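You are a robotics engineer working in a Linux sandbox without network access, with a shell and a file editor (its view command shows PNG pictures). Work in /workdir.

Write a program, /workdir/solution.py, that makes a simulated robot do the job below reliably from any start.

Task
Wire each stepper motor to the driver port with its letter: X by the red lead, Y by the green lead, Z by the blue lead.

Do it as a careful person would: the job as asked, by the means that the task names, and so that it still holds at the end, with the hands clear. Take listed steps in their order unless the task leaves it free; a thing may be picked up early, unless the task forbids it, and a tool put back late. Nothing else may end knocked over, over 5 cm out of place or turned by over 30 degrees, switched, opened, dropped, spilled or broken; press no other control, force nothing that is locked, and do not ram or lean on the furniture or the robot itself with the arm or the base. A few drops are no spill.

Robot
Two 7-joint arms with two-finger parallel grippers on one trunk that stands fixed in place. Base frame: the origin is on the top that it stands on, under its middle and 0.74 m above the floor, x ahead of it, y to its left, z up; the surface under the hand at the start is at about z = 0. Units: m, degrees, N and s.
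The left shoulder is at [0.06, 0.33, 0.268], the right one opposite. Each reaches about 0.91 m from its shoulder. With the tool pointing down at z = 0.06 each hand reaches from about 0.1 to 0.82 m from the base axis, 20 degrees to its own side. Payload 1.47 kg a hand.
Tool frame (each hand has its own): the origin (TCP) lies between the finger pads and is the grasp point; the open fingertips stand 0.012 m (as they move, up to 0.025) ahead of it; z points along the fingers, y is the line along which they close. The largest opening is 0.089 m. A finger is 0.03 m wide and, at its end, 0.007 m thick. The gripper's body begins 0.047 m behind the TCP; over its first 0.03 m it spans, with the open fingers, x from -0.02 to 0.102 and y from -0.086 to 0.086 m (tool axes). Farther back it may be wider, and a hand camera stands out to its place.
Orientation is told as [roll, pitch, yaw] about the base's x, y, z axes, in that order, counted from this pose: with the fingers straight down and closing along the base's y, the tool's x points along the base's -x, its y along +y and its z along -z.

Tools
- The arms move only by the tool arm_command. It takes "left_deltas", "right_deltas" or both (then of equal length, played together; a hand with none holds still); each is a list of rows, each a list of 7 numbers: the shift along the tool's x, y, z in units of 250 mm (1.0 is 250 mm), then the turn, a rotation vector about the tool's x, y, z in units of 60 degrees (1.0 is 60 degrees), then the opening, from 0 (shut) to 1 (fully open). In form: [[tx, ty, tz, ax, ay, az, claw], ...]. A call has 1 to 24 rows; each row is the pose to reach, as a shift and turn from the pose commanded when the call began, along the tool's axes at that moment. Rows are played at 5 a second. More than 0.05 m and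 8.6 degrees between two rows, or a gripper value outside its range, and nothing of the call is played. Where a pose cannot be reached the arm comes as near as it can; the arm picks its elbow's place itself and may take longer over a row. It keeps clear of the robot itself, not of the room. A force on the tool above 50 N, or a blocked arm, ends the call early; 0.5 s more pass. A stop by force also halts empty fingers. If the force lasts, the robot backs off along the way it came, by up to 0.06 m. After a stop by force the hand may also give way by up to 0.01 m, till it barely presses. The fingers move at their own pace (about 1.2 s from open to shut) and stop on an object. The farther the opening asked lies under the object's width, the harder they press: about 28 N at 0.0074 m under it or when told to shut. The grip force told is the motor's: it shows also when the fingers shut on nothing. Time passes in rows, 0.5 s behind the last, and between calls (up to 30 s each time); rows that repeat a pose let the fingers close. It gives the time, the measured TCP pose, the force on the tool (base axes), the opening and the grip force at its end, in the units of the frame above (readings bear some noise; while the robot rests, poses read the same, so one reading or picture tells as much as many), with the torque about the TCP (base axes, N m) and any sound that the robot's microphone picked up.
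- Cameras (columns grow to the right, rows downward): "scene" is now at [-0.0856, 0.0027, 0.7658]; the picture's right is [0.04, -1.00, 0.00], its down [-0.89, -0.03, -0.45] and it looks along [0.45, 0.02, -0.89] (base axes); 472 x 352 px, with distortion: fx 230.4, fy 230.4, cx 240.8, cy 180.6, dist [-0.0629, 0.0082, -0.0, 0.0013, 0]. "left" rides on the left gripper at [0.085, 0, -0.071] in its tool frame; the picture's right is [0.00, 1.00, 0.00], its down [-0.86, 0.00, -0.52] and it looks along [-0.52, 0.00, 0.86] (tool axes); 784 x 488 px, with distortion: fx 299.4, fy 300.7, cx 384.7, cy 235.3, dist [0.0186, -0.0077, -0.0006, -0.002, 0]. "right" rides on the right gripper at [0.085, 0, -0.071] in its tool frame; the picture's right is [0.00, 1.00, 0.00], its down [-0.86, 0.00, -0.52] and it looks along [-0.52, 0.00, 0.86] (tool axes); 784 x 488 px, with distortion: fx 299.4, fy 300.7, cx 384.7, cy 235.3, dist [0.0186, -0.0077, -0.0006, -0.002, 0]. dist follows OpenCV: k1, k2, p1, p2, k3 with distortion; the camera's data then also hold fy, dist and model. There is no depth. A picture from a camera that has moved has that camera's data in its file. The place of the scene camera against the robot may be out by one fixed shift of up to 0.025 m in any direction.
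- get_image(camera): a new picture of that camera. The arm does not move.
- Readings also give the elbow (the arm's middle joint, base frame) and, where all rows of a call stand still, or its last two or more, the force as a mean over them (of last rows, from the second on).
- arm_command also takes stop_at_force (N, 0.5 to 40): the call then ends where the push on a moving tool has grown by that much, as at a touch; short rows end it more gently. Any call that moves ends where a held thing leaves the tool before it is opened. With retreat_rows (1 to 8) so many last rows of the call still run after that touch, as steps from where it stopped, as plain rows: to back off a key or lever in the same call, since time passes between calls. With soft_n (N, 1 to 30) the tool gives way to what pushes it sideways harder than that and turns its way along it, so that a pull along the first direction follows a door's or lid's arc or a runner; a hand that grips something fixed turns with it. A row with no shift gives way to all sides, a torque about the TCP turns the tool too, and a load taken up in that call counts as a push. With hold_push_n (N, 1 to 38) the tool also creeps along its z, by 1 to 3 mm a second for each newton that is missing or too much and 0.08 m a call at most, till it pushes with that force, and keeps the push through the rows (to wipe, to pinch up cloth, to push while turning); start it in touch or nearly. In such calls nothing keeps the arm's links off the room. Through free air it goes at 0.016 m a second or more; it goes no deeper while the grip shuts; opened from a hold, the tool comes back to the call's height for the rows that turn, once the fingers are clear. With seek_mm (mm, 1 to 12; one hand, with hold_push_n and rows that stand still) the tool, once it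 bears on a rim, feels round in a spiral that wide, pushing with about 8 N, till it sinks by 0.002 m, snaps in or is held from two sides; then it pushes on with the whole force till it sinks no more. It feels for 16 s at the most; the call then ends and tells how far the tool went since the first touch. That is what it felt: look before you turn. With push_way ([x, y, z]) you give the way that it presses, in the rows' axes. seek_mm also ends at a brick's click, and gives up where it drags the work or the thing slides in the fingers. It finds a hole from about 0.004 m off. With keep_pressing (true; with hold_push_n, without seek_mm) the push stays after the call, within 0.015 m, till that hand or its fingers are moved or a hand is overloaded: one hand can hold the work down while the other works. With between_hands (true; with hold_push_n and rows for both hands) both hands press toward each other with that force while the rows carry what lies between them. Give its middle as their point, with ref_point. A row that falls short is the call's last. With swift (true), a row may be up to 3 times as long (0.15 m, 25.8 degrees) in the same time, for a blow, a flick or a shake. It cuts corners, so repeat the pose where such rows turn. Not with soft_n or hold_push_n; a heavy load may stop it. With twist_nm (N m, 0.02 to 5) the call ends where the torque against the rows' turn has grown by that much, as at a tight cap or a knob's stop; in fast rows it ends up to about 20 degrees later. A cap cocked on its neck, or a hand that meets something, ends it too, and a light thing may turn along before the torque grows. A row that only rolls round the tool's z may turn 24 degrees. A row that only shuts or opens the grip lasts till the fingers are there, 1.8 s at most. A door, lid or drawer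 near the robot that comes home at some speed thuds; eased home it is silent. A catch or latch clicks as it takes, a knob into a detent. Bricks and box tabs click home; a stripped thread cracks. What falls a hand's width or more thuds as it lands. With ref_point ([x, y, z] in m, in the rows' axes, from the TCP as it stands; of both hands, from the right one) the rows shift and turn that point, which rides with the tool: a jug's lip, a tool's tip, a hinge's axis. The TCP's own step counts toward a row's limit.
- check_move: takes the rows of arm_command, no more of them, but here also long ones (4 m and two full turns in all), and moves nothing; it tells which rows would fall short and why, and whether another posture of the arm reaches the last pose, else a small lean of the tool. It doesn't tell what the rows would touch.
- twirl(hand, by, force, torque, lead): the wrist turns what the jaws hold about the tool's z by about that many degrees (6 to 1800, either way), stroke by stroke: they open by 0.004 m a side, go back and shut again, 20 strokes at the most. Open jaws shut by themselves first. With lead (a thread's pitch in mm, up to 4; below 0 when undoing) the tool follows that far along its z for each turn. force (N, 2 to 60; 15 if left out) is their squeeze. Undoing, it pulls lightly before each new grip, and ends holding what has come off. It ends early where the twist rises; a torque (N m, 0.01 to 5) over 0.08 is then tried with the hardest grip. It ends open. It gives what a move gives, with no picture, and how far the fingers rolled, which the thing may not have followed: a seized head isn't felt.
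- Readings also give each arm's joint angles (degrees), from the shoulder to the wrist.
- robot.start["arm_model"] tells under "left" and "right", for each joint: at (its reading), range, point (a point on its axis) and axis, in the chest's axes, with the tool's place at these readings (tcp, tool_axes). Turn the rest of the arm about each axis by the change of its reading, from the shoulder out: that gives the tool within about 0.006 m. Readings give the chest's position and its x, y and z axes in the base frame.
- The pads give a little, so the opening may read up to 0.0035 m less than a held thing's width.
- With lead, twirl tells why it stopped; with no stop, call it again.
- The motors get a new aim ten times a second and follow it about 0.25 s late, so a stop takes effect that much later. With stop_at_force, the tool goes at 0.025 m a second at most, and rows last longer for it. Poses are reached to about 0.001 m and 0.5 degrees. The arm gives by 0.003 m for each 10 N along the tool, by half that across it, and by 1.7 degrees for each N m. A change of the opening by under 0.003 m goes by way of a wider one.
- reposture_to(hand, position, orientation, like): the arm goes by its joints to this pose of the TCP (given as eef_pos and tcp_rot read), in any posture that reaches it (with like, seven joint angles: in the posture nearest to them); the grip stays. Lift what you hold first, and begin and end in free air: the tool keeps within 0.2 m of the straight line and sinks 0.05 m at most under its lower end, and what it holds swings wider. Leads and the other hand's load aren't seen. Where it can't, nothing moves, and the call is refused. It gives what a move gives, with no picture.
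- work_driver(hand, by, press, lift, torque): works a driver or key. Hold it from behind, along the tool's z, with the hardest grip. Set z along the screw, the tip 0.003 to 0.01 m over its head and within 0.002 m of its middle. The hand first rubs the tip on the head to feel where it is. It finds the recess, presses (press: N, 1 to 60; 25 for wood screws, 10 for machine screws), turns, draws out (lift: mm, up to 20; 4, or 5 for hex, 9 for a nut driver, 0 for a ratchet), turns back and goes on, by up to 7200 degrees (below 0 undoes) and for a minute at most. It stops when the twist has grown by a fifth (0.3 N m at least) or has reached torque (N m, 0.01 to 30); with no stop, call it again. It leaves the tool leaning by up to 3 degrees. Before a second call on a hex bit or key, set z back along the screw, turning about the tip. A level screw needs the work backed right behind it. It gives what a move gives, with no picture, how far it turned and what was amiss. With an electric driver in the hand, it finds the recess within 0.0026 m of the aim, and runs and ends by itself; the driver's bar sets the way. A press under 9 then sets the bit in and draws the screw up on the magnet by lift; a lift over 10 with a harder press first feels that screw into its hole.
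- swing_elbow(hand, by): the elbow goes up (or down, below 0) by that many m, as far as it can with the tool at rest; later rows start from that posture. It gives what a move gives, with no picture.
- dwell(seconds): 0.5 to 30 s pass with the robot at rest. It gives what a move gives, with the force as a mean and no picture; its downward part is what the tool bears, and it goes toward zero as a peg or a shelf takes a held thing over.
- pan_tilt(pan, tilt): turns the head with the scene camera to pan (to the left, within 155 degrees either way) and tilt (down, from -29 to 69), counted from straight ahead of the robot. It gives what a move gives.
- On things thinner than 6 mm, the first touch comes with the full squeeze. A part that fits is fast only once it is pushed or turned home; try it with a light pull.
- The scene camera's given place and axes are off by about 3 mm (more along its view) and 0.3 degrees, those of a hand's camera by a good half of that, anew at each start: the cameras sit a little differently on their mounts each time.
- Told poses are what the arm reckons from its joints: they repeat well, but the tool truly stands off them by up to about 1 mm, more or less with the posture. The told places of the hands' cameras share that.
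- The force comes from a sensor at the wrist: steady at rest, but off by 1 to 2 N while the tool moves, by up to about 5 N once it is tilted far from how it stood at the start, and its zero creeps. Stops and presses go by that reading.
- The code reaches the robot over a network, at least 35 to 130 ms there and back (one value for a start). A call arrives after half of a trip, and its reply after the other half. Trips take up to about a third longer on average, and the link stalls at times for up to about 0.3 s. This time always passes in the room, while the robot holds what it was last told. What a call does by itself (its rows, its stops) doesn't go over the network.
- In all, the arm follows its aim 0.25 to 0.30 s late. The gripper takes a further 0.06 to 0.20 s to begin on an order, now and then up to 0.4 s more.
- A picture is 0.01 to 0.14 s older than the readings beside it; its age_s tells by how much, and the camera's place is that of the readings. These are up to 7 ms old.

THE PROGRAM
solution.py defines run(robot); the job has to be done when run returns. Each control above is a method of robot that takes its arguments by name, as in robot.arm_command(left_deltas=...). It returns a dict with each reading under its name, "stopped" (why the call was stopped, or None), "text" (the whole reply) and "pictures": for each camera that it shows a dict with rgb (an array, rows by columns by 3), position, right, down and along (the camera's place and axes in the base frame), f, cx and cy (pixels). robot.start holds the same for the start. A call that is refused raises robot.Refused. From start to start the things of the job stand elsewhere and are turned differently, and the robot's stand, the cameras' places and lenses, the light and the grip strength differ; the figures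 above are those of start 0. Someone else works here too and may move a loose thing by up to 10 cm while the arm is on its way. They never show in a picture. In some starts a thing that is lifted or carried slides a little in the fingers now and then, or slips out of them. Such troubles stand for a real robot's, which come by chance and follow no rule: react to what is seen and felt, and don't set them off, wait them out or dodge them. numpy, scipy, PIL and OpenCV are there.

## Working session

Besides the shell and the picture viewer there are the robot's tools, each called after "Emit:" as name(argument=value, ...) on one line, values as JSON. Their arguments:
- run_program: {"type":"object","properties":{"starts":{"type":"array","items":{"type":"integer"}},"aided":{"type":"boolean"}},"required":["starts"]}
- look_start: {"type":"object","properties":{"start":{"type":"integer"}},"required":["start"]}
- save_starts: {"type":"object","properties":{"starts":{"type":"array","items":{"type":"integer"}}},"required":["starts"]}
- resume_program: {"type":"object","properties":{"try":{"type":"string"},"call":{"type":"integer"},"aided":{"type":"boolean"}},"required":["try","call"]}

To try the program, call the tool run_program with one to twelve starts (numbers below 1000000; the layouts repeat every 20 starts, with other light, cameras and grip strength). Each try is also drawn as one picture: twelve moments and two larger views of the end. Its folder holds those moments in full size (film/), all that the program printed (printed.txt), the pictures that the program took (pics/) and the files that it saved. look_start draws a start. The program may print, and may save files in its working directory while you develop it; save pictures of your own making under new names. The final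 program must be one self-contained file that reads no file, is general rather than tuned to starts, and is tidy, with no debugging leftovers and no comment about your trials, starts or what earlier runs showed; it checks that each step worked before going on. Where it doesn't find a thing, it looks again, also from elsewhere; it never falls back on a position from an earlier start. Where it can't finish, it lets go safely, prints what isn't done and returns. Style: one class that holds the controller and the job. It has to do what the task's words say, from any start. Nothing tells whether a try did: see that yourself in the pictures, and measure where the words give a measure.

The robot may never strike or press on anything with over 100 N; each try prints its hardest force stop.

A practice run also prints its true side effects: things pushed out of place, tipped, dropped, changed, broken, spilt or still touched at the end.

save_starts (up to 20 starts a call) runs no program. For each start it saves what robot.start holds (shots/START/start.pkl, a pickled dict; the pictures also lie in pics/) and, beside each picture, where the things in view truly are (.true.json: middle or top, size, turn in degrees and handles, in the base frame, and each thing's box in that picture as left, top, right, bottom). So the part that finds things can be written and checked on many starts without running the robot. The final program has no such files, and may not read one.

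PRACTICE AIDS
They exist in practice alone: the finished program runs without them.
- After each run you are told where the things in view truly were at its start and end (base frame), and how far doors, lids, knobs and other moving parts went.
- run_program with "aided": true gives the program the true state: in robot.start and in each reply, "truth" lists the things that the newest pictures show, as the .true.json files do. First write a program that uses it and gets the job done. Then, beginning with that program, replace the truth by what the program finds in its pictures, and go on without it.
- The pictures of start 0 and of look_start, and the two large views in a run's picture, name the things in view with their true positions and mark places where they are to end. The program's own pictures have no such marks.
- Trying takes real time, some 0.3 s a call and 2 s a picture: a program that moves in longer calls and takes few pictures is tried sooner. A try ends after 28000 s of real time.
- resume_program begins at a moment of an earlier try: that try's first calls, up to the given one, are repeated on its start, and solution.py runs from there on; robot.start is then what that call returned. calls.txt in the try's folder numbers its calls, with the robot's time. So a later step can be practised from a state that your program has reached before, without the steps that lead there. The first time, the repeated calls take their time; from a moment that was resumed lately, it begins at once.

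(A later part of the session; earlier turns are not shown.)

```bash
cd /workdir; ls dev; wc -l dev/*.py; cat dev/build.sh; cat dev/job.py
```

```text
arm.py
arm_v1.py
base.py
build.sh
cam.py
data.py
debug.py
exp1.py
exp2.py
exp3.py
exp4.py
job.py
job_v1.py
kin.py
lg.sh
lib.py
mont.py
pk.py
sheet.py
t1.py
t10.py
t11.py
t12.py
t13.py
t14.py
t15.py
t16.py
t17.py
t2.py
t3.py
t4.py
t5.py
t6.py
t7.py
t8.py
t9.py
vision.py
    70 dev/arm.py
    67 dev/arm_v1.py
    31 dev/base.py
    20 dev/cam.py
    21 dev/data.py
    86 dev/debug.py
   140 dev/exp1.py
   150 dev/exp2.py
   139 dev/exp3.py
    18 dev/exp4.py
   505 dev/job.py
   428 dev/job_v1.py
    24 dev/kin.py
    24 dev/lib.py
    12 dev/mont.py
     8 dev/pk.py
     9 dev/sheet.py
    19 dev/t1.py
    19 dev/t10.py
    31 dev/t11.py
     7 dev/t12.py
     8 dev/t13.py
    13 dev/t14.py
     7 dev/t15.py
    26 dev/t16.py
    21 dev/t17.py
    19 dev/t2.py
     9 dev/t3.py
    20 dev/t4.py
    23 dev/t5.py
    28 dev/t6.py
    27 dev/t7.py
    17 dev/t8.py
    25 dev/t9.py
   309 dev/vision.py
  2380 total
cd /workdir
if [ "$1" = final ]; then cat dev/vision.py dev/arm.py dev/job.py > solution.py; else cat dev/vision.py dev/arm.py dev/job.py dev/debug.py > solution.py; fi
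python3 -m py_compile solution.py


HANDS = {"right": -1, "left": 1}
LEADS = {"X": "red", "Y": "green", "Z": "blue"}
DESK = (np.array([0.05, -0.45, -0.005]), np.array([0.58, 0.52, 0.09]))
AJAR, LOOSE = 0.36, 0.29
PATIENCE = 6
# The hands' working poses: x, y of the left hand, y of the right hand, z, yaw toward the hand's own side, pitch.
STATIONS = {"lookout": (0.41, 0.20, -0.10, 0.31, 10, 31), "aside": (0.38, 0.52, -0.45, 0.38, 50, 10),
            "watch": (0.47, 0.07, -0.07, 0.23, 50, 65), "catch": (0.393, -0.025, 0.025, 0.173, 50, 65),
            "wide": (0.40, 0.24, -0.20, 0.40, 65, 45), "pair": (0.40, 0.14, -0.06, 0.19, 45, 70)}


def other(hand):
    return "left" if hand == "right" else "right"


def placed(x, y, z, yaw, pitch):
    return np.array([x, y, z]), tool_axes(yaw, pitch)


def station(hand, name):
    x, left, right, z, yaw, pitch = STATIONS[name]
    return placed(x, left if hand == "left" else right, z, HANDS[hand] * yaw, pitch)


def shifted(pose, by):
    return pose[0] + by, pose[1]


def backed(pose, by, across=0.0, under=0.0):
    return shifted(pose, pose[1] @ [-under, across, -by])


def compose(pose, local):
    return pose[0] + pose[1] @ local[0], pose[1] @ local[1]


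def inverse(pose):
    return -pose[1].T @ pose[0], pose[1].T


def grip_for(lean, depth):
    """A plug's pose in the tool frame when the fingers lean to its tip and their corner is depth past its axis."""
    c, s = np.cos(np.radians(lean)), np.sin(np.radians(lean))
    axes = plug_axes(np.array([-c, 0, s]), np.array([-s, 0, -c]))
    return np.array([-0.015, 0.0, 0.0252]) + axes @ [0.003, 0, depth], axes


DESK_GRIP, AIR_GRIP = grip_for(10, 0.0007), grip_for(25, 0.003)
AIR_VIEWS = (0.08, 0.065), (0.08, -0.065), (0.05,)


def catch_spot(hand):
    return compose(station(hand, "catch"), AIR_GRIP)[0]


def hanging(hand, yaw):
    """A pose from which the lead's lower plug hangs where the other hand can catch it."""
    return placed(*(catch_spot(other(hand)) + 0.08 * level(HANDS[hand] * yaw)[0] + 0.385 * UP), HANDS[hand] * yaw, 27)


def lattice(low, high, step=0.012):
    return np.array(list(itertools.product(*(np.linspace(a, b, 2 + int((b - a) / step)) for a, b in zip(low, high)))))


HAND_POINTS = np.vstack([lattice((-0.015, -0.021, 0.0), (0.015, 0.021, 0.0252)),
                         lattice((-0.015, -0.04, -0.02), (0.015, 0.04, 0.0)),
                         lattice((-0.022, -0.06, -0.07), (0.022, 0.06, -0.035)),
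                         lattice((-0.035, -0.05, -0.14), (0.035, 0.05, -0.08)),
                         lattice((-0.055, -0.015, -0.115), (-0.04, 0.015, -0.079)),
                         lattice((0.075, -0.015, -0.095), (0.105, 0.015, -0.06))])


class Wiring:
    """Takes each lead by both plugs, one in each hand, and seats them in the ports with its letter."""

    def __init__(self, robot):
        self.robot, self.state = robot, robot.start
        chest = np.array(self.state["chest position"]), np.array(self.state["chest axes"])
        self.arms = {hand: make_arm(self.state["arm_model"][hand], *chest) for hand in HANDS}
        self.camera_shifts = {hand: camera_shift(self.state["pictures"][hand], *self.pose(hand), self.gap(hand))[0]
                              for hand in HANDS}
        self.openings = dict.fromkeys(HANDS, 1.0)
        self.grips = {}
        self.rows = {}
        self.seated = set()
        self.letter = None
        self.setbacks = 0
        self.misses = Counter()

    # Controller

    def pose(self, hand):
        roll, pitch, yaw = self.state[hand + "_tcp_rot"]
        return np.array(self.state[hand + "_eef_pos"]), tool_axes(yaw, pitch, roll)

    def gap(self, hand):
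        return self.state[hand + "_finger_gap"]

    def joints(self, hand):
        return np.array(self.state[hand + "_joint angles"])

    def deltas(self, ways):
        def row(hand, pose):
            shift, spin = compose(inverse(self.pose(hand)), pose)
            return [*(shift / 0.25).tolist(), *(Rotation.from_matrix(spin).as_rotvec(degrees=True) / 60).tolist(),
                    self.openings[hand]]

        return {hand + "_deltas": [row(hand, pose) for pose in way] for hand, way in ways.items()}

    def in_reach(self, ways):
        return "every row is in reach" in self.robot.check_move(**self.deltas(ways))["text"]

    def command(self, ways, **options):
        self.state = self.robot.arm_command(**self.deltas(ways), **options)
        self.check_grips()

    def check_grips(self):
        lost = [hand for hand in self.grips if self.gap(hand) < 0.003]
        for hand in lost:
            del self.grips[hand]
        if lost:
            raise RuntimeError("a plug slipped out of the fingers")

    def move(self, targets, step=0.035, **options):
        """Moves the hands together, each straight to its pose; False if a touch ended the move."""
        count = max(len(between(self.pose(hand), pose, step)) for hand, pose in targets.items())
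        ways = {hand: between(self.pose(hand), pose, step, least=count) for hand, pose in targets.items()}
        if not self.in_reach({hand: way[::-1][::1 + count // 24][::-1] for hand, way in ways.items()}):
            raise RuntimeError("a pose is out of reach")
        for first in range(0, count, 24):
            self.command({hand: way[first:first + 24] for hand, way in ways.items()}, **options)
            if self.state["stopped"] and options:
                return False
            if self.state["stopped"]:
                raise RuntimeError("a move was stopped")
        return True

    def spare(self, hand, way):
        return follow(self.arms[hand], self.joints(hand), [self.pose(hand)] + way)

    def travel(self, hand, way):
        """Brings the hand to the way's first pose, in a posture that can follow the rest."""
        direct = self.spare(hand, way) if self.in_reach({hand: way}) else -10.0
        angles = Rotation.from_matrix(way[0][1] @ DOWNWARD).as_euler("xyz", degrees=True)
        for spare, joints in postures(self.arms[hand], way) if direct < 12 else ():
            if spare > direct + 5:
                with contextlib.suppress(self.robot.Refused):
                    self.state = self.robot.reposture_to(hand=hand, position=way[0][0].tolist(),
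                                                         orientation=angles.tolist(), like=joints.tolist())
                    return self.check_grips()
        self.move({hand: way[0]})

    def withdraw(self, hand):
        """Draws a hand that is down among the things back along its fingers."""
        if self.pose(hand)[0][2] < 0.14:
            self.move({hand: shifted(backed(self.pose(hand), 0.1), 0.04 * UP)}, 0.02)

    def set_fingers(self, hand, opening):
        self.openings[hand] = opening
        self.command({hand: [self.pose(hand)] * 2})

    def look(self, hand):
        picture = self.robot.get_image(camera=hand)["pictures"][hand]
        return make_view(picture, self.pose(hand)[1] @ self.camera_shifts[hand])

    def look_round(self, hand, pose, *offsets):
        """Views from beside and behind a pose of the tool."""
        views = []
        for offset in offsets:
            self.move({hand: backed(pose, *offset)}, 0.03)
            views.append(self.look(hand))
        return views

    # Finding things

    def note_rows(self, views):
        """Notes where the rows of ports are; True if both were seen."""
        found = {kind: [row for view in views if (row := find_row(view, box))] for kind, box in BOXES.items()}
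        self.rows.update({kind: max(rows, key=lambda row: row.score) for kind, rows in found.items() if rows})
        return all(found.values())

    def survey(self):
        """Looks down on the work with both hands."""
        for hand in HANDS:
            self.travel(hand, [station(hand, "lookout")])
        views = [self.look(hand) for hand in HANDS]
        if not self.note_rows(views):
            raise RuntimeError("the labels are not in sight")
        return views

    def seat(self, letter, kind):
        """The pose of a plug that is home in that port."""
        row = self.rows[kind]
        ahead = level(row.yaw)[0]
        return row.labels[letter] - BOXES[kind].setback * ahead + 0.002 * UP, plug_axes(-UP, ahead)

    def clearance(self, pose, seated):
        """How far a hand at that pose stays from the rig, the driver and the seated plugs."""
        blocks = [(self.rows["driver"], (-0.0215, 0.0), (0.034, 0.088, 0.034)),
                  (self.rows["motor"], (-0.0143, -0.027), (0.032, 0.19, 0.039))]
        blocks = [(row.middle, row.yaw, offset, half) for row, offset, half in blocks]
        blocks += [(label, self.rows["motor"].yaw, (-0.0143, -0.052), (0.021, 0.021, 0.072))
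                   for label in self.rows["motor"].labels.values()]
        blocks += [(self.seat(*port)[0], self.rows[port[1]].yaw, (0.0, 0.0), (0.007, 0.008, 0.072)) for port in seated]
        points = pose[0] + HAND_POINTS @ pose[1].T
        distances = []
        for middle, yaw, offset, half in blocks:
            local = np.column_stack([(points - middle) @ np.transpose(level(yaw)) - offset, points[:, 2]])
            distances.append(np.min(np.max(np.abs(local) - half, axis=1)))
        return min(distances)

    def nearest_plug(self, views, place, reach):
        """The lead's plug that is nearest to place, from all views or else from any two of them."""
        for some in [views, *itertools.combinations(views[::-1], 2)]:
            if plugs := find_plugs(some, LEADS[self.letter], place - reach, place + reach):
                return min(plugs, key=lambda plug: np.linalg.norm(plug.place - place))
        raise RuntimeError(f"the {LEADS[self.letter]} plug is not where it was expected")

    # Taking a lead

    @staticmethod
    def lying(plug, view):
        """The pose of a plug at rest, set flat on the desk if that is about where it was seen."""
        way, middle = plug.axes[:, 0], plug.place - 0.0115 * plug.axes[:, 0]
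        if abs(middle[2] - 0.0065) < 0.004 and abs(way[2]) < 0.15:
            way = unit(way * [1, 1, 0])
            middle = view.at + (middle - view.at) * (view.at[2] - 0.0065) / (view.at[2] - middle[2])
        return middle + 0.0115 * way, plug_axes(way, UP)

    @staticmethod
    def desk_grasp(plug):
        way = unit(plug[1][:, 0] * [1, 1, 0])
        return compose((plug[0] + 0.0115 * (way - plug[1][:, 0]), plug_axes(way, UP)), inverse(DESK_GRIP))

    def close_on(self, hand, plug):
        """Shuts the fingers and notes how the plug sits between them."""
        self.set_fingers(hand, 0.0)
        if self.gap(hand) < 0.009:
            self.open_and_back_off(hand, AJAR)
            raise RuntimeError("the fingers missed the plug")
        place, axes = compose(inverse(self.pose(hand)), plug)
        way = unit(axes[:, 0] * [1, 0, 1])
        middle = (place - 0.0115 * axes[:, 0]) * [1, 0, 1]
        self.grips[hand] = middle + 0.0115 * way, plug_axes(way, np.cross(way, [0, 1, 0]))

    def open_and_back_off(self, hand, opening):
        self.grips.pop(hand, None)
        self.set_fingers(hand, opening)
        self.move({hand: backed(self.pose(hand), 0.05)}, 0.015)

    def fit_to_insert(self, hand):
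        """Whether the hand holds its plug across the wide side and with the metal tip free."""
        return 0.014 < self.gap(hand) < 0.0165 and self.grips[hand][1][0, 0] < -0.7

    @staticmethod
    def ways_up(hand):
        """The two ways round by which the wrist can turn to the hanging pose."""
        return [[hanging(hand, yaw), hanging(hand, 130)] for yaw in (80, 190)]

    def pick(self, views):
        """Picks one plug of the loose lead off the desk and lifts it."""
        options = []
        for plug, hand in itertools.product(find_plugs(views, LEADS[self.letter], *DESK)[:2], HANDS):
            grasp = self.desk_grasp(self.lying(plug, views[0]))
            way = [shifted(grasp, 0.28 * UP), grasp, shifted(grasp, 0.32 * UP)]
            room = self.clearance(grasp, self.seated)
            for onward in self.ways_up(hand) + [[]] if room > 0.002 else ():
                if (spare := most_spare(self.arms[hand], way + onward)) > 0:
                    score = min(spare, 25) / (1 if onward else 6) + 600 * min(room, 0.025)
                    options.append((score, hand, plug, way + onward))
        if not options:
            raise RuntimeError(f"no {LEADS[self.letter]} plug lies free")
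        _, hand, plug, way = max(options, key=lambda option: option[0])
        self.travel(other(hand), [station(other(hand), "aside")])
        self.openings[hand] = AJAR
        self.travel(hand, way)
        grasp = way[1]
        inward = np.sign(grasp[1][:, 1] @ ([0.45, 0.07, 0.0] - grasp[0]))
        views = self.look_round(hand, grasp, (0.12, 0.09 * inward, 0.05), (0.12, -0.04 * inward, 0.05), (0.05,))
        plug = self.lying(self.nearest_plug(views, plug.place - 0.0115 * plug.axes[:, 0], 0.025), views[-1])
        grasp = self.desk_grasp(plug)
        self.move({hand: shifted(grasp, 0.016 * UP)}, 0.015)
        self.move({hand: grasp}, 0.004, stop_at_force=6)
        self.close_on(hand, plug)
        self.move({hand: way[2]}, 0.025)

    def hang(self, hand):
        """Lifts the held plug till the rest of the lead hangs free."""
        way = max(self.ways_up(hand), key=lambda way: self.spare(hand, way))
        if self.pose(hand)[0][2] < 0.25:
            self.move({hand: shifted(self.pose(hand), 0.12 * UP)}, 0.025)
        if self.pose(hand)[0][2] < 0.45:
            self.travel(hand, way)
        self.move({hand: way[1]}, 0.025)

    def air_grasp(self, hand, plug):
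        """The pose in which to take a hanging plug, kept near the hand's easy pose, and how far it would stray."""
        ideal, easy = compose(plug, inverse(AIR_GRIP))[1], station(hand, "catch")[1]
        stray = np.degrees(np.arccos(np.clip(ideal[:, 2] @ easy[:, 2], -1, 1)))
        back = turn(unit(np.cross(ideal[:, 2], easy[:, 2]) + 1e-9) * np.radians(max(stray - 32, 0)))
        middle = plug[0] - 0.0115 * plug[1][:, 0]
        return compose((middle + back @ (plug[0] - middle), back @ plug[1]), inverse(AIR_GRIP)), stray

    def present(self, hand, plug):
        """Turns and shifts the holding hand till the hanging plug shows this hand a broad face."""
        holder, options = other(hand), []
        spot = catch_spot(hand)
        spot[2] = np.clip(plug[0][2], spot[2] - 0.03, spot[2] + 0.01)
        for spin, sign in itertools.product(range(-100, 101, 10), (1, -1)):
            change = turn(np.radians(spin) * UP)
            motion = spot - change @ plug[0], change
            hold, offered = compose(motion, self.pose(holder)), compose(motion, (plug[0], plug[1] * [1, sign, sign]))
            grasp, stray = self.air_grasp(hand, offered)
            if stray < 70:
                way = [backed(grasp, *offset) for offset in AIR_VIEWS] + [grasp]
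                spare = min(self.spare(holder, [hold]), self.spare(hand, way))
                options.append((3 * min(spare, 15) - stray - abs(spin) / 10, hold, offered))
        if not options:
            raise RuntimeError("the plug hangs too far askew")
        _, hold, offered = max(options, key=lambda option: option[0])
        self.move({holder: hold}, 0.015)
        return offered

    def catch(self, hand):
        """Lets the lead hang from the other hand and takes its lower plug."""
        holder, watch = other(hand), station(hand, "watch")
        self.openings[hand] = AJAR
        if self.pose(holder)[0][2] < 0.45:
            self.travel(hand, [station(hand, "aside")])
        self.hang(holder)
        self.travel(hand, [shifted(watch, [0.0, 0.1 * HANDS[hand], 0.05]), watch, station(hand, "catch"), station(hand, "pair")])
        views = self.look_round(hand, watch, (0.0, 0.06), (0.0, -0.06))
        seen = self.nearest_plug(views, catch_spot(hand), np.array([0.15, 0.15, 0.1]))
        plug = seen.place, seen.axes
        for _ in range(2):
            self.move({hand: watch}, 0.025)
            plug = self.present(hand, plug)
            self.state = self.robot.dwell(seconds=2)
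            views = self.look_round(hand, self.air_grasp(hand, plug)[0], *AIR_VIEWS)
            seen = self.nearest_plug(views, plug[0] - 0.0115 * plug[1][:, 0], 0.03)
            facing = max(np.vstack([seen.axes.T[1:], -seen.axes.T[1:]]), key=lambda face: face @ plug[1][:, 2])
            plug = seen.place, plug_axes(seen.axes[:, 0], facing)
            grasp = self.air_grasp(hand, plug)[0]
            self.move({hand: backed(grasp, 0.03)}, 0.02)
            self.move({hand: grasp}, 0.01)
            self.close_on(hand, plug)
            if self.fit_to_insert(hand):
                self.move({holder: shifted(hanging(holder, 90), -0.03 * UP), hand: station(hand, "catch")}, 0.02)
                self.move({holder: station(holder, "wide"), hand: station(hand, "pair")}, 0.025)
                self.move({holder: station(holder, "pair")}, 0.025)
                return
            self.open_and_back_off(hand, AJAR)
            plug = plug[0], plug_axes(plug[1][:, 0], plug[1][:, 1])
        raise RuntimeError("the hanging plug would not sit in the fingers")

    def let_hang(self, hand):
        """Lets go of this hand's plug once it hangs from the other hand."""
        self.move({h: station(h, "pair") for h in HANDS}, 0.025)
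        self.move({other(hand): station(other(hand), "wide")}, 0.025)
        self.move({hand: shifted(station(hand, "catch"), 0.04 * UP), other(hand): hanging(other(hand), 80)}, 0.025)
        self.open_and_back_off(hand, 0.6)
        self.move({hand: station(hand, "watch")})

    # Plugging in

    def waiting(self, hand, y, yaw):
        return placed(self.rows["driver"].middle[0] + 0.055, y, 0.15, yaw * HANDS[hand], 65)

    def way_in(self, hand, kind, grip):
        """The tool's poses before the driver, above the port and with the plug home."""
        home = compose(self.seat(self.letter, kind), inverse(grip))
        anchor = self.seat(self.letter, "motor")[0][1]
        y = np.clip(home[0][1] + 0.02 * HANDS[hand], anchor - 0.16, anchor + 0.16)
        return [self.waiting(hand, y, 25), shifted(home, 0.055 * UP), home]

    def first_hand(self):
        """The hand that is to seat its plug in the motor's port, before the other seats its own in the driver."""
        def merit(hand):
            first = self.way_in(hand, "motor", self.grips[hand])
            second = self.way_in(other(hand), "driver", self.grips[other(hand)])
            room = min(self.clearance(first[-1], self.seated), self.clearance(second[-1], self.seated))
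            spare = min(self.spare(hand, first), self.spare(other(hand), second))
            onward = (first[-1][0] - second[-1][0])[1] * HANDS[hand] > -0.03
            return min(spare, 15) + 10 * onward + 5000 * min(room, 0.003)

        return max(HANDS, key=merit)

    def approach(self, hand, kind, grip):
        """Brings the hand before the driver with the other one beside it, and looks with both."""
        before = self.way_in(hand, kind, grip)[0]
        self.move({hand: before, other(hand): self.waiting(other(hand), before[0][1] - 0.19 * HANDS[hand], 40)}, 0.025)
        views = {h: self.look(h) for h in HANDS}
        self.note_rows(views.values())
        return views

    def sight_label(self, view, kind):
        row = self.rows[kind]
        label = find_label(view, BOXES[kind], row.labels[self.letter], row.yaw, 0.008)
        if label.score < 0.55 or max(label.letters, key=label.letters.get) != self.letter:
            raise RuntimeError(f"the {kind}'s {self.letter} label is not where it was")
        row.labels[self.letter] = label.place

    def push_home(self, hand, home, side):
        """Lowers the plug, from the side if a cord may lie in the way, and presses it in; True once it snaps."""
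        if not self.move({hand: shifted(home, side + 0.022 * UP)}, 0.005, stop_at_force=8):
            return False
        if np.any(side):
            self.move({hand: shifted(home, side + 0.0145 * UP)}, 0.002, stop_at_force=5)
            self.move({hand: shifted(home, 0.0145 * UP)}, 0.002, stop_at_force=8)
        self.move({hand: shifted(home, -0.002 * UP)}, 0.002, stop_at_force=5)
        for feel in ({}, {"seek_mm": 4}):
            if self.state.get("heard") != "snap" and self.pose(hand)[0][2] < home[0][2] + 0.015:
                self.command({hand: [self.pose(hand)] * 8}, hold_push_n=16, push_way=(-UP @ home[1]).tolist(), **feel)
        return self.state.get("heard") == "snap"

    def insert(self, hand, kind):
        """Seats the hand's plug in the port with its letter and lets go."""
        port = self.letter, kind
        self.approach(hand, kind, self.grips[hand])
        before, above, home = self.way_in(hand, kind, self.grips[hand])
        self.move({hand: above}, 0.02)
        self.sight_label(self.look(hand), kind)
        home = self.way_in(hand, kind, self.grips[hand])[-1]
        side = np.dot([(0, 0), (0.014, 0.014), (0.014, -0.01)][self.misses[port] % 3], level(self.rows[kind].yaw))
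        if not self.push_home(hand, home, side):
            self.misses[port] += 1
            self.move({hand: shifted(self.pose(hand), 0.04 * UP)}, 0.01)
            raise RuntimeError("the plug did not snap home")
        self.seated.add(port)
        self.open_and_back_off(hand, LOOSE)
        self.look(hand)
        self.move({hand: shifted(before, 0.03 * UP)}, 0.025)

    def unplug(self, kind):
        """Takes the lead's seated plug out again, to get at its other one."""
        free = [hand for hand in HANDS if hand not in self.grips]
        hand = max(free, key=lambda hand: most_spare(self.arms[hand], self.way_in(hand, kind, AIR_GRIP)))
        for each in free:
            self.openings[each] = LOOSE
            self.travel(each, [station(each, "pair")])
        self.approach(hand, kind, AIR_GRIP)
        self.move({hand: backed(self.way_in(hand, kind, AIR_GRIP)[-1], 0.045)}, 0.02)
        self.sight_label(self.look(hand), kind)
        before, above, home = self.way_in(hand, kind, AIR_GRIP)
        self.move({hand: home}, 0.005, stop_at_force=6)
        self.close_on(hand, self.seat(self.letter, kind))
        self.move({hand: shifted(home, 0.02 * UP)}, 0.002)
        self.seated.remove((self.letter, kind))
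        self.move({hand: above}, 0.01)
        self.move({hand: before}, 0.02)

    # The job

    def next_lead(self, letters, views):
        """The lead that lies over the driver if there is one, else the one with the shortest span."""
        row = self.rows["driver"]
        ahead, left = level(row.yaw)
        top = row.middle + lattice((-0.05, -0.08, 0.003), (0.005, 0.08, 0.02), 0.004) @ np.array([ahead, left, UP])

        def urgency(letter):
            seen = np.min([sample(colour_mask(view, LEADS[letter]), project(view, top)) for view in views], axis=0)
            span = np.linalg.norm(self.seat(letter, "motor")[0] - self.seat(letter, "driver")[0])
            return float(np.sum(seen > 0.5) > 8) - span

        return max(letters, key=urgency)

    def step(self):
        """Does the next thing that the state of the work calls for; False once nothing is left."""
        done = [kind for kind in BOXES if (self.letter, kind) in self.seated]
        fit = [hand for hand in self.grips if self.fit_to_insert(hand)]
        if len(done) == 1 and fit:
            self.insert(*fit, *(set(BOXES) - set(done)))
        elif len(done) == 1:
            self.unplug(*done)
        elif len(fit) == 2:
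            self.insert(self.first_hand(), "motor")
        elif len(self.grips) == 2:
            self.let_hang(next(hand for hand in HANDS if hand not in fit))
        elif self.grips:
            self.catch(other(*self.grips))
        else:
            views = self.survey()
            letters = [letter for letter in LEADS if any((letter, kind) not in self.seated for kind in BOXES)]
            if not letters:
                return False
            self.letter = self.next_lead(letters, views)
            self.pick(views)
        return True

    def run(self):
        while self.setbacks < PATIENCE:
            try:
                for hand in HANDS:
                    self.withdraw(hand)
                if not self.step():
                    return
            except (RuntimeError, self.robot.Refused) as setback:
                self.setbacks += 1
                print(f"Setback: {setback}.")


def run(robot):
    Wiring(robot).run()
```

```bash
cd /workdir; cat dev/vision.py; cat dev/arm.py; cat dev/debug.py
```

```text
import contextlib
import itertools
import math
from collections import Counter
from types import SimpleNamespace

import cv2
import numpy as np
from scipy.ndimage import map_coordinates
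from scipy.optimize import least_squares
from scipy.spatial.transform import Rotation

UP = np.array([0.0, 0.0, 1.0])
DOWNWARD = np.diag([-1.0, 1.0, -1.0])


def unit(v):
    return v / np.linalg.norm(v, axis=-1, keepdims=True)


def turn(vector):
    return cv2.Rodrigues(np.asarray(vector, float))[0]


def tool_axes(yaw, pitch=0.0, roll=0.0):
    return Rotation.from_euler("xyz", [roll, pitch, yaw], degrees=True).as_matrix() @ DOWNWARD


def make_view(picture, shift=0.0):
    u, _, vt = np.linalg.svd(np.array([picture["right"], picture["down"], picture["along"]]).T)
    lens = np.array([[picture["f"], 0, picture["cx"]], [0, picture.get("fy", picture["f"]), picture["cy"]], [0, 0, 1]])
    rgb = np.asarray(picture["rgb"], np.float32)
    return SimpleNamespace(rgb=rgb, grey=rgb.mean(axis=2), at=np.array(picture["position"]) + shift, axes=u @ vt,
                           lens=lens, dist=np.array(picture.get("dist", [0.0] * 5), float), masks={})


def project(view, points):
    local = (np.asarray(points, float) - view.at) @ view.axes
    depth = np.maximum(local[..., 2], 1e-3)
    x, y = np.clip(local[..., 0] / depth, -1.8, 1.8), np.clip(local[..., 1] / depth, -1.3, 1.3)
    k1, k2, p1, p2, k3 = view.dist
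    r2 = x * x + y * y
    gain = 1 + r2 * (k1 + r2 * (k2 + r2 * k3))
    u = x * gain + 2 * p1 * x * y + p2 * (r2 + 2 * x * x)
    v = y * gain + p1 * (r2 + 2 * y * y) + 2 * p2 * x * y
    return np.stack([view.lens[0, 0] * u + view.lens[0, 2], view.lens[1, 1] * v + view.lens[1, 2]], axis=-1)


def sample(image, pixels, outside=0.0):
    return map_coordinates(image, [pixels[..., 1], pixels[..., 0]], order=1, cval=outside)


STROKES = {
    "X": [[(-5.3, -2.2), (5.3, 2.2)], [(-5.3, 2.2), (5.3, -2.2)]],
    "Y": [[(-5.3, -2.2), (1.0, 0.0), (-5.3, 2.2)], [(1.0, 0.0), (5.3, 0.0)]],
    "Z": [[(-5.3, -1.8), (-5.3, 1.9), (5.3, -1.9), (5.3, 1.9)]],
    "E": [[(-5.3, 1.8), (-5.3, -1.6), (5.3, -1.6), (5.3, 1.8)], [(0.0, -1.6), (0.0, 1.2)]],
}
BOXES = {
    "motor": SimpleNamespace(letters="XYZ", pitch=0.126, top=0.0385, label=0.0153, setback=0.023),
    "driver": SimpleNamespace(letters="XYZE", pitch=0.042, top=0.0345, label=0.0165, setback=0.0294),
}


def level(yaw):
    """The level unit vectors ahead and to the left for a yaw in degrees."""
    c, s = np.cos(np.radians(yaw)), np.sin(np.radians(yaw))
    return np.array([c, s, 0.0]), np.array([-s, c, 0.0])


def top_view(view, centre, yaw, half, cell):
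    """The picture redrawn on the level plane through centre, and the place of each of its cells."""
    ahead, left = level(yaw)
    rows, columns = (np.arange(-round(h / cell), round(h / cell) + 1) * cell for h in half)
    places = centre + rows[:, None, None] * ahead + columns[None, :, None] * left
    pixels = project(view, places).astype(np.float32)
    return cv2.remap(view.rgb, pixels[..., 0], pixels[..., 1], cv2.INTER_LINEAR), places


def label_pattern(letter, size, cell, yaw=0.0):
    """A light square with a dark letter on a dark ground, as a top view shows it."""
    fine, count = 8, 2 * round(0.0105 / cell) + 1
    canvas = np.zeros((count * fine, count * fine), np.uint8)
    spin = turn([0, 0, np.radians(yaw)])[:2, :2]

    def pixels(points):
        return np.int32(np.round((np.array(points) @ spin.T * size / 16.5 / cell * fine + (count * fine - 1) / 2)[:, ::-1]))

    cv2.fillPoly(canvas, [pixels([(-8.25, -8.25), (-8.25, 8.25), (8.25, 8.25), (8.25, -8.25)])], 255)
    cv2.polylines(canvas, [pixels(s) for s in STROKES[letter]], False, 0, round(0.13 * size / cell * fine))
    small = cv2.resize(canvas.astype(np.float32), (count, count), interpolation=cv2.INTER_AREA)
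    return cv2.GaussianBlur(small, (0, 0), 0.0005 / cell)


def likeness(image, pattern):
    return np.pad(cv2.matchTemplate(image, pattern, cv2.TM_CCOEFF_NORMED), [(size // 2,) * 2 for size in pattern.shape])


def find_label(view, box, place, yaw, reach=0.005):
    """The label within reach of place: its middle, how well it matches, and how like each letter it is."""
    cell = 0.0005
    image, places = top_view(view, place, yaw, (reach + 0.011,) * 2, cell)
    red = np.ascontiguousarray(image[..., 0])
    patterns = {letter: label_pattern(letter, box.label, cell) for letter in box.letters}
    score = np.max([likeness(red, pattern) for pattern in patterns.values()], axis=0)
    i, j = np.unravel_index(np.argmax(score), score.shape)
    if score[i, j] <= 0:
        return SimpleNamespace(place=place, score=0.0, letters=dict.fromkeys(box.letters, 0.0))
    shift = [(c - a) / (2 * (2 * b - a - c) + 1e-9) for a, b, c in (score[i - 1:i + 2, j], score[i, j - 1:j + 2])]
    letters = {letter: float(likeness(red, pattern[8:-8, 11:-11])[i - 1:i + 2, j - 1:j + 2].max())
               for letter, pattern in patterns.items()}
    return SimpleNamespace(place=places[i, j] + cell * np.dot(shift, level(yaw)), score=float(score[i, j]), letters=letters)


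def find_row(view, box):
    """The row of labels on the rig or on the driver: its yaw and the place of each letter, or None."""
    cell, count = 0.001, len(box.letters)
    image, places = top_view(view, np.array([0.27, 0.06, box.top]), 0.0, (0.21, 0.33), cell)
    red = image[..., 0] + np.random.default_rng(0).normal(0, 1, image.shape[:2]).astype(np.float32)
    slots = (np.arange(count) - (count - 1) / 2) * box.pitch
    best = (0.0,)
    for coarse in range(-27, 28, 9):
        score = np.max([likeness(red, label_pattern(c, box.label, cell, coarse)) for c in box.letters], axis=0)
        score = cv2.dilate(np.maximum(score, 0) ** 2, np.ones((3, 3)))
        for yaw in np.arange(coarse - 4.0, coarse + 5.0):
            steps = np.round(slots[:, None] * level(yaw)[1][:2] / cell).astype(int)
            total = sum(np.roll(score, -step, axis=(0, 1)) for step in steps)
            if total.max() > best[0]:
                best = (total.max(), yaw, places[np.unravel_index(np.argmax(total), total.shape)])
    if len(best) == 1:
        return None
    _, yaw, middle = best
    labels = [find_label(view, box, middle + slot * level(yaw)[1], yaw) for slot in slots]
    scores = np.array([label.score for label in labels])
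    readings = sorted((sum(label.letters[c] for label, c in zip(labels, order)), order)
                      for order in itertools.permutations(box.letters))
    if np.sum(scores > 0.72) < count - 1 or readings[-1][0] - readings[-2][0] < 0.04:
        return None
    along, middle = np.polyfit(slots, [label.place for label in labels], 1, w=np.maximum(scores - 0.65, 1e-3))
    if abs(np.linalg.norm(along) - 1) > 0.03:
        return None
    return SimpleNamespace(yaw=np.degrees(np.arctan2(-along[0], along[1])), middle=middle, score=scores.mean(),
                           labels={c: middle + slot * along for c, slot in zip(readings[-1][1], slots)})


def finger_outline(gap):
    """Points on the outline of the open fingers in the tool frame, and beside each a point just outside."""
    edges = [((0.015, 0.0032, 0.011), (0.015, 0.006, 0.011), (0, 0, 1)),
             ((0.011, 0.0, 0.0109), (-0.009, 0.0, 0.0109), (0, -1, 1)),
             ((-0.0144, 0.0, 0.008), (-0.0144, 0.0, -0.008), (-1, -1, 0)),
             ((0.015, 0.0077, 0.0105), (0.015, 0.0077, 0.001), (1, 1, 0))]
    ends = np.array([[a, b] for a, b, _ in edges]) + [0, gap / 2, 0]
    outward = np.array([o for *_, o in edges], float)
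    return np.concatenate([ends, ends * [1, -1, 1]]), np.concatenate([outward, outward * [1, -1, 1]])


def camera_shift(picture, place, axes, gap):
    """How far the hand's camera truly sits off its told place, in tool axes, judged by the open fingers."""
    view = make_view(picture)
    image = cv2.GaussianBlur(view.grey, (0, 0), 0.6)
    ends, outward = finger_outline(gap)
    points = np.linspace(ends[:, 0], ends[:, 1], 8, axis=1)

    def pixels(local, shift):
        return project(view, place + (local - shift) @ axes.T)

    tangent = unit(pixels(ends[:, 1], 0) - pixels(ends[:, 0], 0))
    normal = tangent[:, ::-1] * [1, -1]
    normal *= np.sign(np.sum(normal * (pixels(ends[:, 0] + 1e-3 * outward, 0) - pixels(ends[:, 0], 0)), axis=1))[:, None]
    shift = np.zeros(3)
    for reach in (14.0, 5.0, 2.5):
        steps = np.arange(-reach - 1, reach + 1.01, 0.1)
        start = pixels(points, shift)
        profile = sample(image, start[:, :, None] + steps[:, None] * normal[:, None, None]).mean(axis=1)
        rise = profile[:, 20:] - profile[:, :-20]
        if reach > 3:
            rise /= profile[:, :-20] + 20
        offset = steps[10:-10][np.argmax(rise, axis=1)]

        def misfit(trial):
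            return np.einsum("epi,ei->e", pixels(points, trial) - start, normal) / 8 - offset

        fit = least_squares(misfit, shift, loss="soft_l1", f_scale=0.5, x_scale=1e-3)
        shift = fit.x
    return shift, fit.fun


def block(back, front, wide, high):
    return np.array(list(itertools.product((back, front), (-wide / 2, wide / 2), (-high / 2, high / 2))))


def sleeve(*rings):
    around = np.linspace(0, 2 * np.pi, 8, endpoint=False)
    return np.array([[at, radius * np.cos(a), radius * np.sin(a)] for at, radius in rings for a in around])


# A plug's frame lies in the front face of its body: x toward the metal tip, y across its wide side.
BODY = block(-0.023, 0.0, 0.0146, 0.0126)
TIP = block(0.0, 0.0135, 0.012, 0.008)
RELIEF = sleeve((-0.023, 0.0056), (-0.034, 0.0031))
CORD = sleeve((-0.034, 0.0025), (-0.046, 0.0025))


def plug_axes(way, facing):
    """The axes of a plug that points along way and turns its broad face toward facing."""
    across = unit(np.cross(facing, way))
    return np.column_stack([way, across, np.cross(way, across)])


def colour_mask(view, colour):
    """For each pixel, from 0 to 1, how surely it shows the lead of that colour."""
    if colour not in view.masks:
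        red, green, blue = cv2.GaussianBlur(view.rgb, (0, 0), 0.6).transpose(2, 0, 1)
        excess = {"red": 0.45 * np.minimum(red - 2 * green + blue, red - blue),
                  "green": green - np.maximum(red, blue),
                  "blue": blue - green - 0.5 * np.abs(green - red)}[colour]
        view.masks[colour] = np.clip((excess / (red + green + blue + 12) - 0.035) / 0.06, 0, 1)
    return view.masks[colour]


def outline_distance(corners, pixels):
    """The signed distance of pixels from the convex outline of the corners, below 0 inside."""
    hull = corners[cv2.convexHull(corners.astype(np.float32), returnPoints=False)[:, 0]]
    normals = unit(np.roll(hull, -1, axis=0) - hull + 1e-9)[:, ::-1] * [1, -1]
    return np.max(normals @ pixels.T - np.sum(normals * hull, axis=1)[:, None], axis=0)


def plug_distance(view, place, axes, pixels):
    body, relief, cord, tip = (outline_distance(project(view, place + part @ axes.T), pixels)
                               for part in (BODY, RELIEF, CORD, TIP))
    if (view.at - place) @ axes[:, 0] > 0:
        body = np.maximum(body, -tip)
    return np.min([body, relief, cord], axis=0)


def fit_plug(views, colour, place, axes, margin=7):
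    """Shifts and turns a plug till its outline matches the colour in all views."""
    windows = []
    for view in views:
        corners = project(view, place + np.vstack([BODY, RELIEF[:8]]) @ axes.T)
        region = np.zeros(view.grey.shape, np.uint8)
        cv2.fillConvexPoly(region, cv2.convexHull(np.int32(corners)), 1)
        rows, columns = np.nonzero(cv2.dilate(region, np.ones((2 * margin + 1,) * 2, np.uint8)))
        windows.append((view, np.column_stack([columns, rows]).astype(float), colour_mask(view, colour)[rows, columns]))
    middle = place - 0.0115 * axes[:, 0]

    def pose(change):
        turned = axes @ turn(change[3:6] / 10)
        return middle + change[:3] / 1000 + 0.0115 * turned[:, 0], turned

    def misfit(change, blur):
        swell, offsets = change[6], change[7:].reshape(-1, 2)
        return np.concatenate([np.clip(0.5 - (plug_distance(view, *pose(change), pixels + offset) - swell) / blur, 0, 1) - seen
                               for (view, pixels, seen), offset in zip(windows, offsets)]
                              + [0.01 * change[:6], [3 * swell], 1.5 * offsets.ravel()])

    change = np.full(7 + 2 * len(views), 0.1)
    for blur in (4.0, 2.0):
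        fit = least_squares(misfit, change, args=(blur,), method="lm", max_nfev=12 * len(change), ftol=1e-3)
        change = fit.x
    place, axes = pose(change)
    return SimpleNamespace(place=place, axes=axes, misfit=2 * fit.cost / (1 + sum(seen.sum() for *_, seen in windows)))


def thick_spots(views, colour, low, high):
    """Places between the corners low and high at which the lead is as thick as a plug in all views."""
    depths = [cv2.distanceTransform(np.uint8(colour_mask(v, colour) > 0.5), cv2.DIST_L2, 5) for v in views]
    first = views[0]
    rows, columns = np.nonzero((depths[0] >= 2.5) & (depths[0] >= cv2.dilate(depths[0], np.ones((3, 3))) - 0.5))
    if not len(rows):
        return []
    pixels = np.column_stack([columns, rows]).astype(float)[::1 + len(rows) // 1500]
    flat = cv2.undistortPoints(pixels[:, None], first.lens, first.dist)[:, 0]
    rays = np.column_stack([flat, np.ones(len(flat))]) @ first.axes.T
    points = (first.at + rays[:, None] * np.arange(0.08, 0.6, 0.002)[:, None]).reshape(-1, 3)
    points = points[np.all((points > low) & (points < high), axis=1)]
    radii = np.array([sample(d, project(v, points)) * ((points - v.at) @ v.axes[:, 2]) / v.lens[0, 0]
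                      for v, d in zip(views, depths)])
    radius = np.where(radii.max(axis=0) < 0.014, radii.min(axis=0), 0)
    spots = []
    while len(spots) < 5 and radius.max(initial=0) > 0.0046:
        near = np.linalg.norm(points - points[np.argmax(radius)], axis=1) < 0.022
        spots.append(points[near & (radius > 0.85 * radius.max())].mean(axis=0))
        radius[near] = 0
    return spots


def find_plugs(views, colour, low, high):
    """The plugs of that colour between the corners low and high, the best match first."""
    ways = unit(np.random.default_rng(0).normal(size=(1500, 3)))
    steps = np.array([-22, -18, -10, -7, 7, 10, 14, 18, 22, 26, 30]) / 1000
    plugs = []
    for spot in thick_spots(views, colour, low, high):
        points = spot - ways[:, None] * steps[:, None]
        seen = np.mean([sample(colour_mask(v, colour), project(v, points)) for v in views], axis=0)
        score = seen @ np.where(steps < -0.015, -1.0, 1.0)
        guesses = []
        for _ in range(3):
            near = ways @ ways[np.argmax(score)] > 0.6
            way = unit(ways[near & (score > score.max() - 0.15)].mean(axis=0))
            guesses.append(fit_plug(views, colour, spot + 0.0115 * way, plug_axes(way, UP + [0.01, 0, 0])))
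            score[near] = -9
            if guesses[-1].misfit < 0.05:
                break
        rough = min(guesses, key=lambda plug: plug.misfit)
        fits = [fit_plug(views, colour, rough.place, rough.axes @ turn([roll, 0, 0]), 4) for roll in np.radians([0, 45, 90, 135])]
        plugs.append(min(fits, key=lambda plug: plug.misfit))
    plugs.sort(key=lambda plug: plug.misfit)
    return [p for i, p in enumerate(plugs) if p.misfit < 0.12 and all(np.linalg.norm(p.place - q.place) > 0.026 for q in plugs[:i])]


def between(start, end, step=0.04, angle=8.0, least=1):
    """Evenly spaced poses on the straight way from one pose to another, without the first."""
    spin = cv2.Rodrigues(start[1].T @ end[1])[0][:, 0]
    count = max(least, math.ceil(np.linalg.norm(end[0] - start[0]) / step), math.ceil(np.degrees(np.linalg.norm(spin)) / angle))
    return [(start[0] + (end[0] - start[0]) * k / count, start[1] @ turn(spin * k / count)) for k in range(1, count + 1)]


def make_arm(model, chest, chest_axes):
    return SimpleNamespace(at=np.array(model["at"]), limits=np.array(model["range"]).T,
                           points=chest + np.array(model["point"]) @ chest_axes, axes=unit(np.array(model["axis"]) @ chest_axes),
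                           tcp=chest + np.array(model["tcp"]) @ chest_axes, tool=(np.array(model["tool_axes"]) @ chest_axes).T)


def arm_frames(arm, joints):
    """The tool's place and axes, and a point and the direction of each joint's axis."""
    spin, shift, points, axes = np.eye(3), np.zeros(3), [], []
    for point, axis, change in zip(arm.points, arm.axes, np.radians(joints - arm.at)):
        points.append(spin @ point + shift)
        axes.append(spin @ axis)
        spin = spin @ turn(axis * change)
        shift = points[-1] - spin @ point
    return spin @ arm.tcp + shift, spin @ arm.tool, np.array(points), np.array(axes)


def solve_arm(arm, pose, joints, rounds=8):
    """Joint angles near the given ones that bring the tool to the pose, or None."""
    for _ in range(rounds):
        place, tool, points, axes = arm_frames(arm, joints)
        error = np.concatenate([pose[0] - place, 0.3 * cv2.Rodrigues(pose[1] @ tool.T)[0][:, 0]])
        if np.linalg.norm(error) < 0.002:
            return joints
        jacobian = np.vstack([np.cross(axes, place - points).T, 0.3 * axes.T])
        change = jacobian.T @ np.linalg.solve(jacobian @ jacobian.T + 1e-4 * np.eye(6), error)
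        joints = np.clip(joints + np.degrees(change) * min(1.0, 0.4 / np.abs(change).max()), *arm.limits)
    return None


def comfort(arm, joints):
    """Degrees to spare before a joint's end, a stretched arm, a straight wrist or an elbow low or far back."""
    ends = min(np.min(joints - arm.limits[0]), np.min(arm.limits[1] - joints))
    elbow = arm_frames(arm, joints)[2][3]
    return min(ends, joints[3] - 35, joints[5] - 12, 78 - abs(joints[1]), 250 * (elbow[0] + 0.09))


def follow(arm, joints, way):
    """The least that the arm has to spare as it goes along the way from these joint angles."""
    spare = math.inf
    for pose in [way[0]] + [pose for leg in itertools.pairwise(way) for pose in between(*leg, 0.07, 20.0)]:
        joints = solve_arm(arm, pose, joints)
        if joints is None or (spare := min(spare, comfort(arm, joints))) <= 0:
            return 0.0
    return spare


def postures(arm, way):
    """The joint angles from which the arm can follow the way, each with what it has to spare, the best first."""
    offset = way[0][0] - arm.points[0]
    bearing = np.degrees(np.arctan2(offset[1], offset[0])) * arm.axes[0, 2]
    found = []
    for swivel, wrist in itertools.product((0, 25, 50, 75, 100, -30), (-120, 0, 120)):
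        joints = solve_arm(arm, way[0], np.array([bearing - swivel, 35, swivel, 110, 0, 80, wrist], float), 40)
        if joints is not None and all(np.abs(joints - known).max() > 10 for _, known in found):
            found.append((follow(arm, joints, way), joints))
    return sorted((posture for posture in found if posture[0] > 0), key=lambda posture: -posture[0])


def most_spare(arm, way):
    return max((spare for spare, _ in postures(arm, way)), default=0.0)


import pickle, traceback, sys, time
np.set_printoptions(precision=1, suppress=True, linewidth=250)


class Spy:
    def __init__(self, robot):
        self._r = robot; self.start = robot.start; self.Refused = robot.Refused
        self.f = open("log.txt", "w"); self.n = 0; self.calls = 0; self.job = None; self.t0 = time.process_time()

    def log(self, *a):
        print(*a, file=self.f, flush=True)

    def where(self):
        names = [f.name for f in traceback.extract_stack() if hasattr(Wiring, f.name) and f.name not in ("run", "command", "move", "look", "__init__", "wire", "step", "in_reach", "look_round")]
        return ">".join(names)

    def __getattr__(self, name):
        def call(**k):
            self.calls += 1
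            try:
                r = getattr(self._r, name)(**k)
            except Exception as e:
                self.log(self.calls, self.where(), name, "REFUSED", e); raise
            head = f"{self.calls} {self.where()}"
            if name == "check_move":
                if "every row" not in r["text"]:
                    self.log(head, "CHECK", r["text"][:260])
            elif name == "get_image":
                self.n += 1; j = self.job
                keep = dict(r, state={a: b for a, b in j.state.items() if a not in ("pictures", "arm_model")}, shift=j.camera_shifts, grips=dict(j.grips), rows={a: vars(b) for a, b in j.rows.items()})
                pickle.dump(keep, open(f"{self.n:03d}_{self.where().split('>')[0]}_{k['camera'][0]}.pkl", "wb"))
                self.log(head, "PIC", self.n, k["camera"])
                if "catch" in self.where() and r.get("truth"):
                    self.log("     true", [(t["centre"], t["yaw"], t["tilt"]) for t in r["truth"] if t["name"] == LEADS[j.letter] + " plug" and t["centre"][2] < 0.3])
                for h in j.grips if "catch" not in self.where() else ():
                    p, R = compose(j.pose(h), j.grips[h]); c = p - 0.0047 * R[:, 0]
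                    T = [t for t in r.get("truth") or [] if t["name"].endswith("plug") and np.linalg.norm(t["centre"] - c) < 0.03]
                    for t in T:
                        self.log("     held", h, "true-believed(tool mm)", (t["centre"] - c) @ j.pose(h)[1] * 1000, "tilt", t["tilt"], "believed", round(np.degrees(np.arccos(abs(R[2, 0]))), 1))
            else:
                hands = [h for h in HANDS if h + "_deltas" in k or k.get("hand") == h]
                out = [f"{h[0]} {np.array(r[h + '_eef_pos']) * 1000} {np.int32(np.round(r[h + '_tcp_rot']))} F{np.array(r[h + '_ft_force'])} g{r[h + '_finger_gap'] * 1000:.1f} j{np.int32(r[h + '_joint angles'])}" for h in hands]
                opts = {a: b for a, b in k.items() if a in ("stop_at_force", "hold_push_n", "seek_mm", "soft_n")}
                self.log(head, "" if name == "arm_command" else name, " | ".join(out), opts or "", (r.get("stopped") or "")[:90], ("HEARD " + str(r["heard"])) if r.get("heard") else "", f"t{r['t']}")
            return r
        return call


def watch(name, show):
    inner = globals()[name]

    def outer(*a, **k):
        r = inner(*a, **k)
        if sys._getframe(1).f_code.co_name not in ("find_plugs", "find_row"):
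            SPY.log("    ", name, show(r, *a))
        return r
    globals()[name] = outer


def plug_text(p):
    return f"{p.place * 1000} a{p.axes[:, 0] * 100} w{p.axes[:, 1] * 100} m{p.misfit:.3f}"


watch("find_plugs", lambda r, *a: " | ".join(map(plug_text, r)))
watch("fit_plug", lambda r, *a: plug_text(r))
watch("find_row", lambda r, *a: r and f"{''.join(r.labels)} {r.middle * 1000} yaw {r.yaw:.1f} s{r.score:.2f}")
watch("find_label", lambda r, v, b, p, *a: f"{(r.place - p) * 1000} s{r.score:.2f} " + " ".join(f"{c}{s:.2f}" for c, s in r.letters.items()))


def print(*a, file=None, _print=print, **k):
    if file is None and "SPY" in globals():
        SPY.log("!!!!", *a)
    _print(*a, file=file, **k)


def run(robot):
    global SPY
    SPY = Spy(robot)
    SPY.job = job = Wiring(SPY)
    try:
        job.run()
    except Exception:
        SPY.log(traceback.format_exc()); print(traceback.format_exc()[-500:])
    SPY.log("cpu", time.process_time() - SPY.t0)
```

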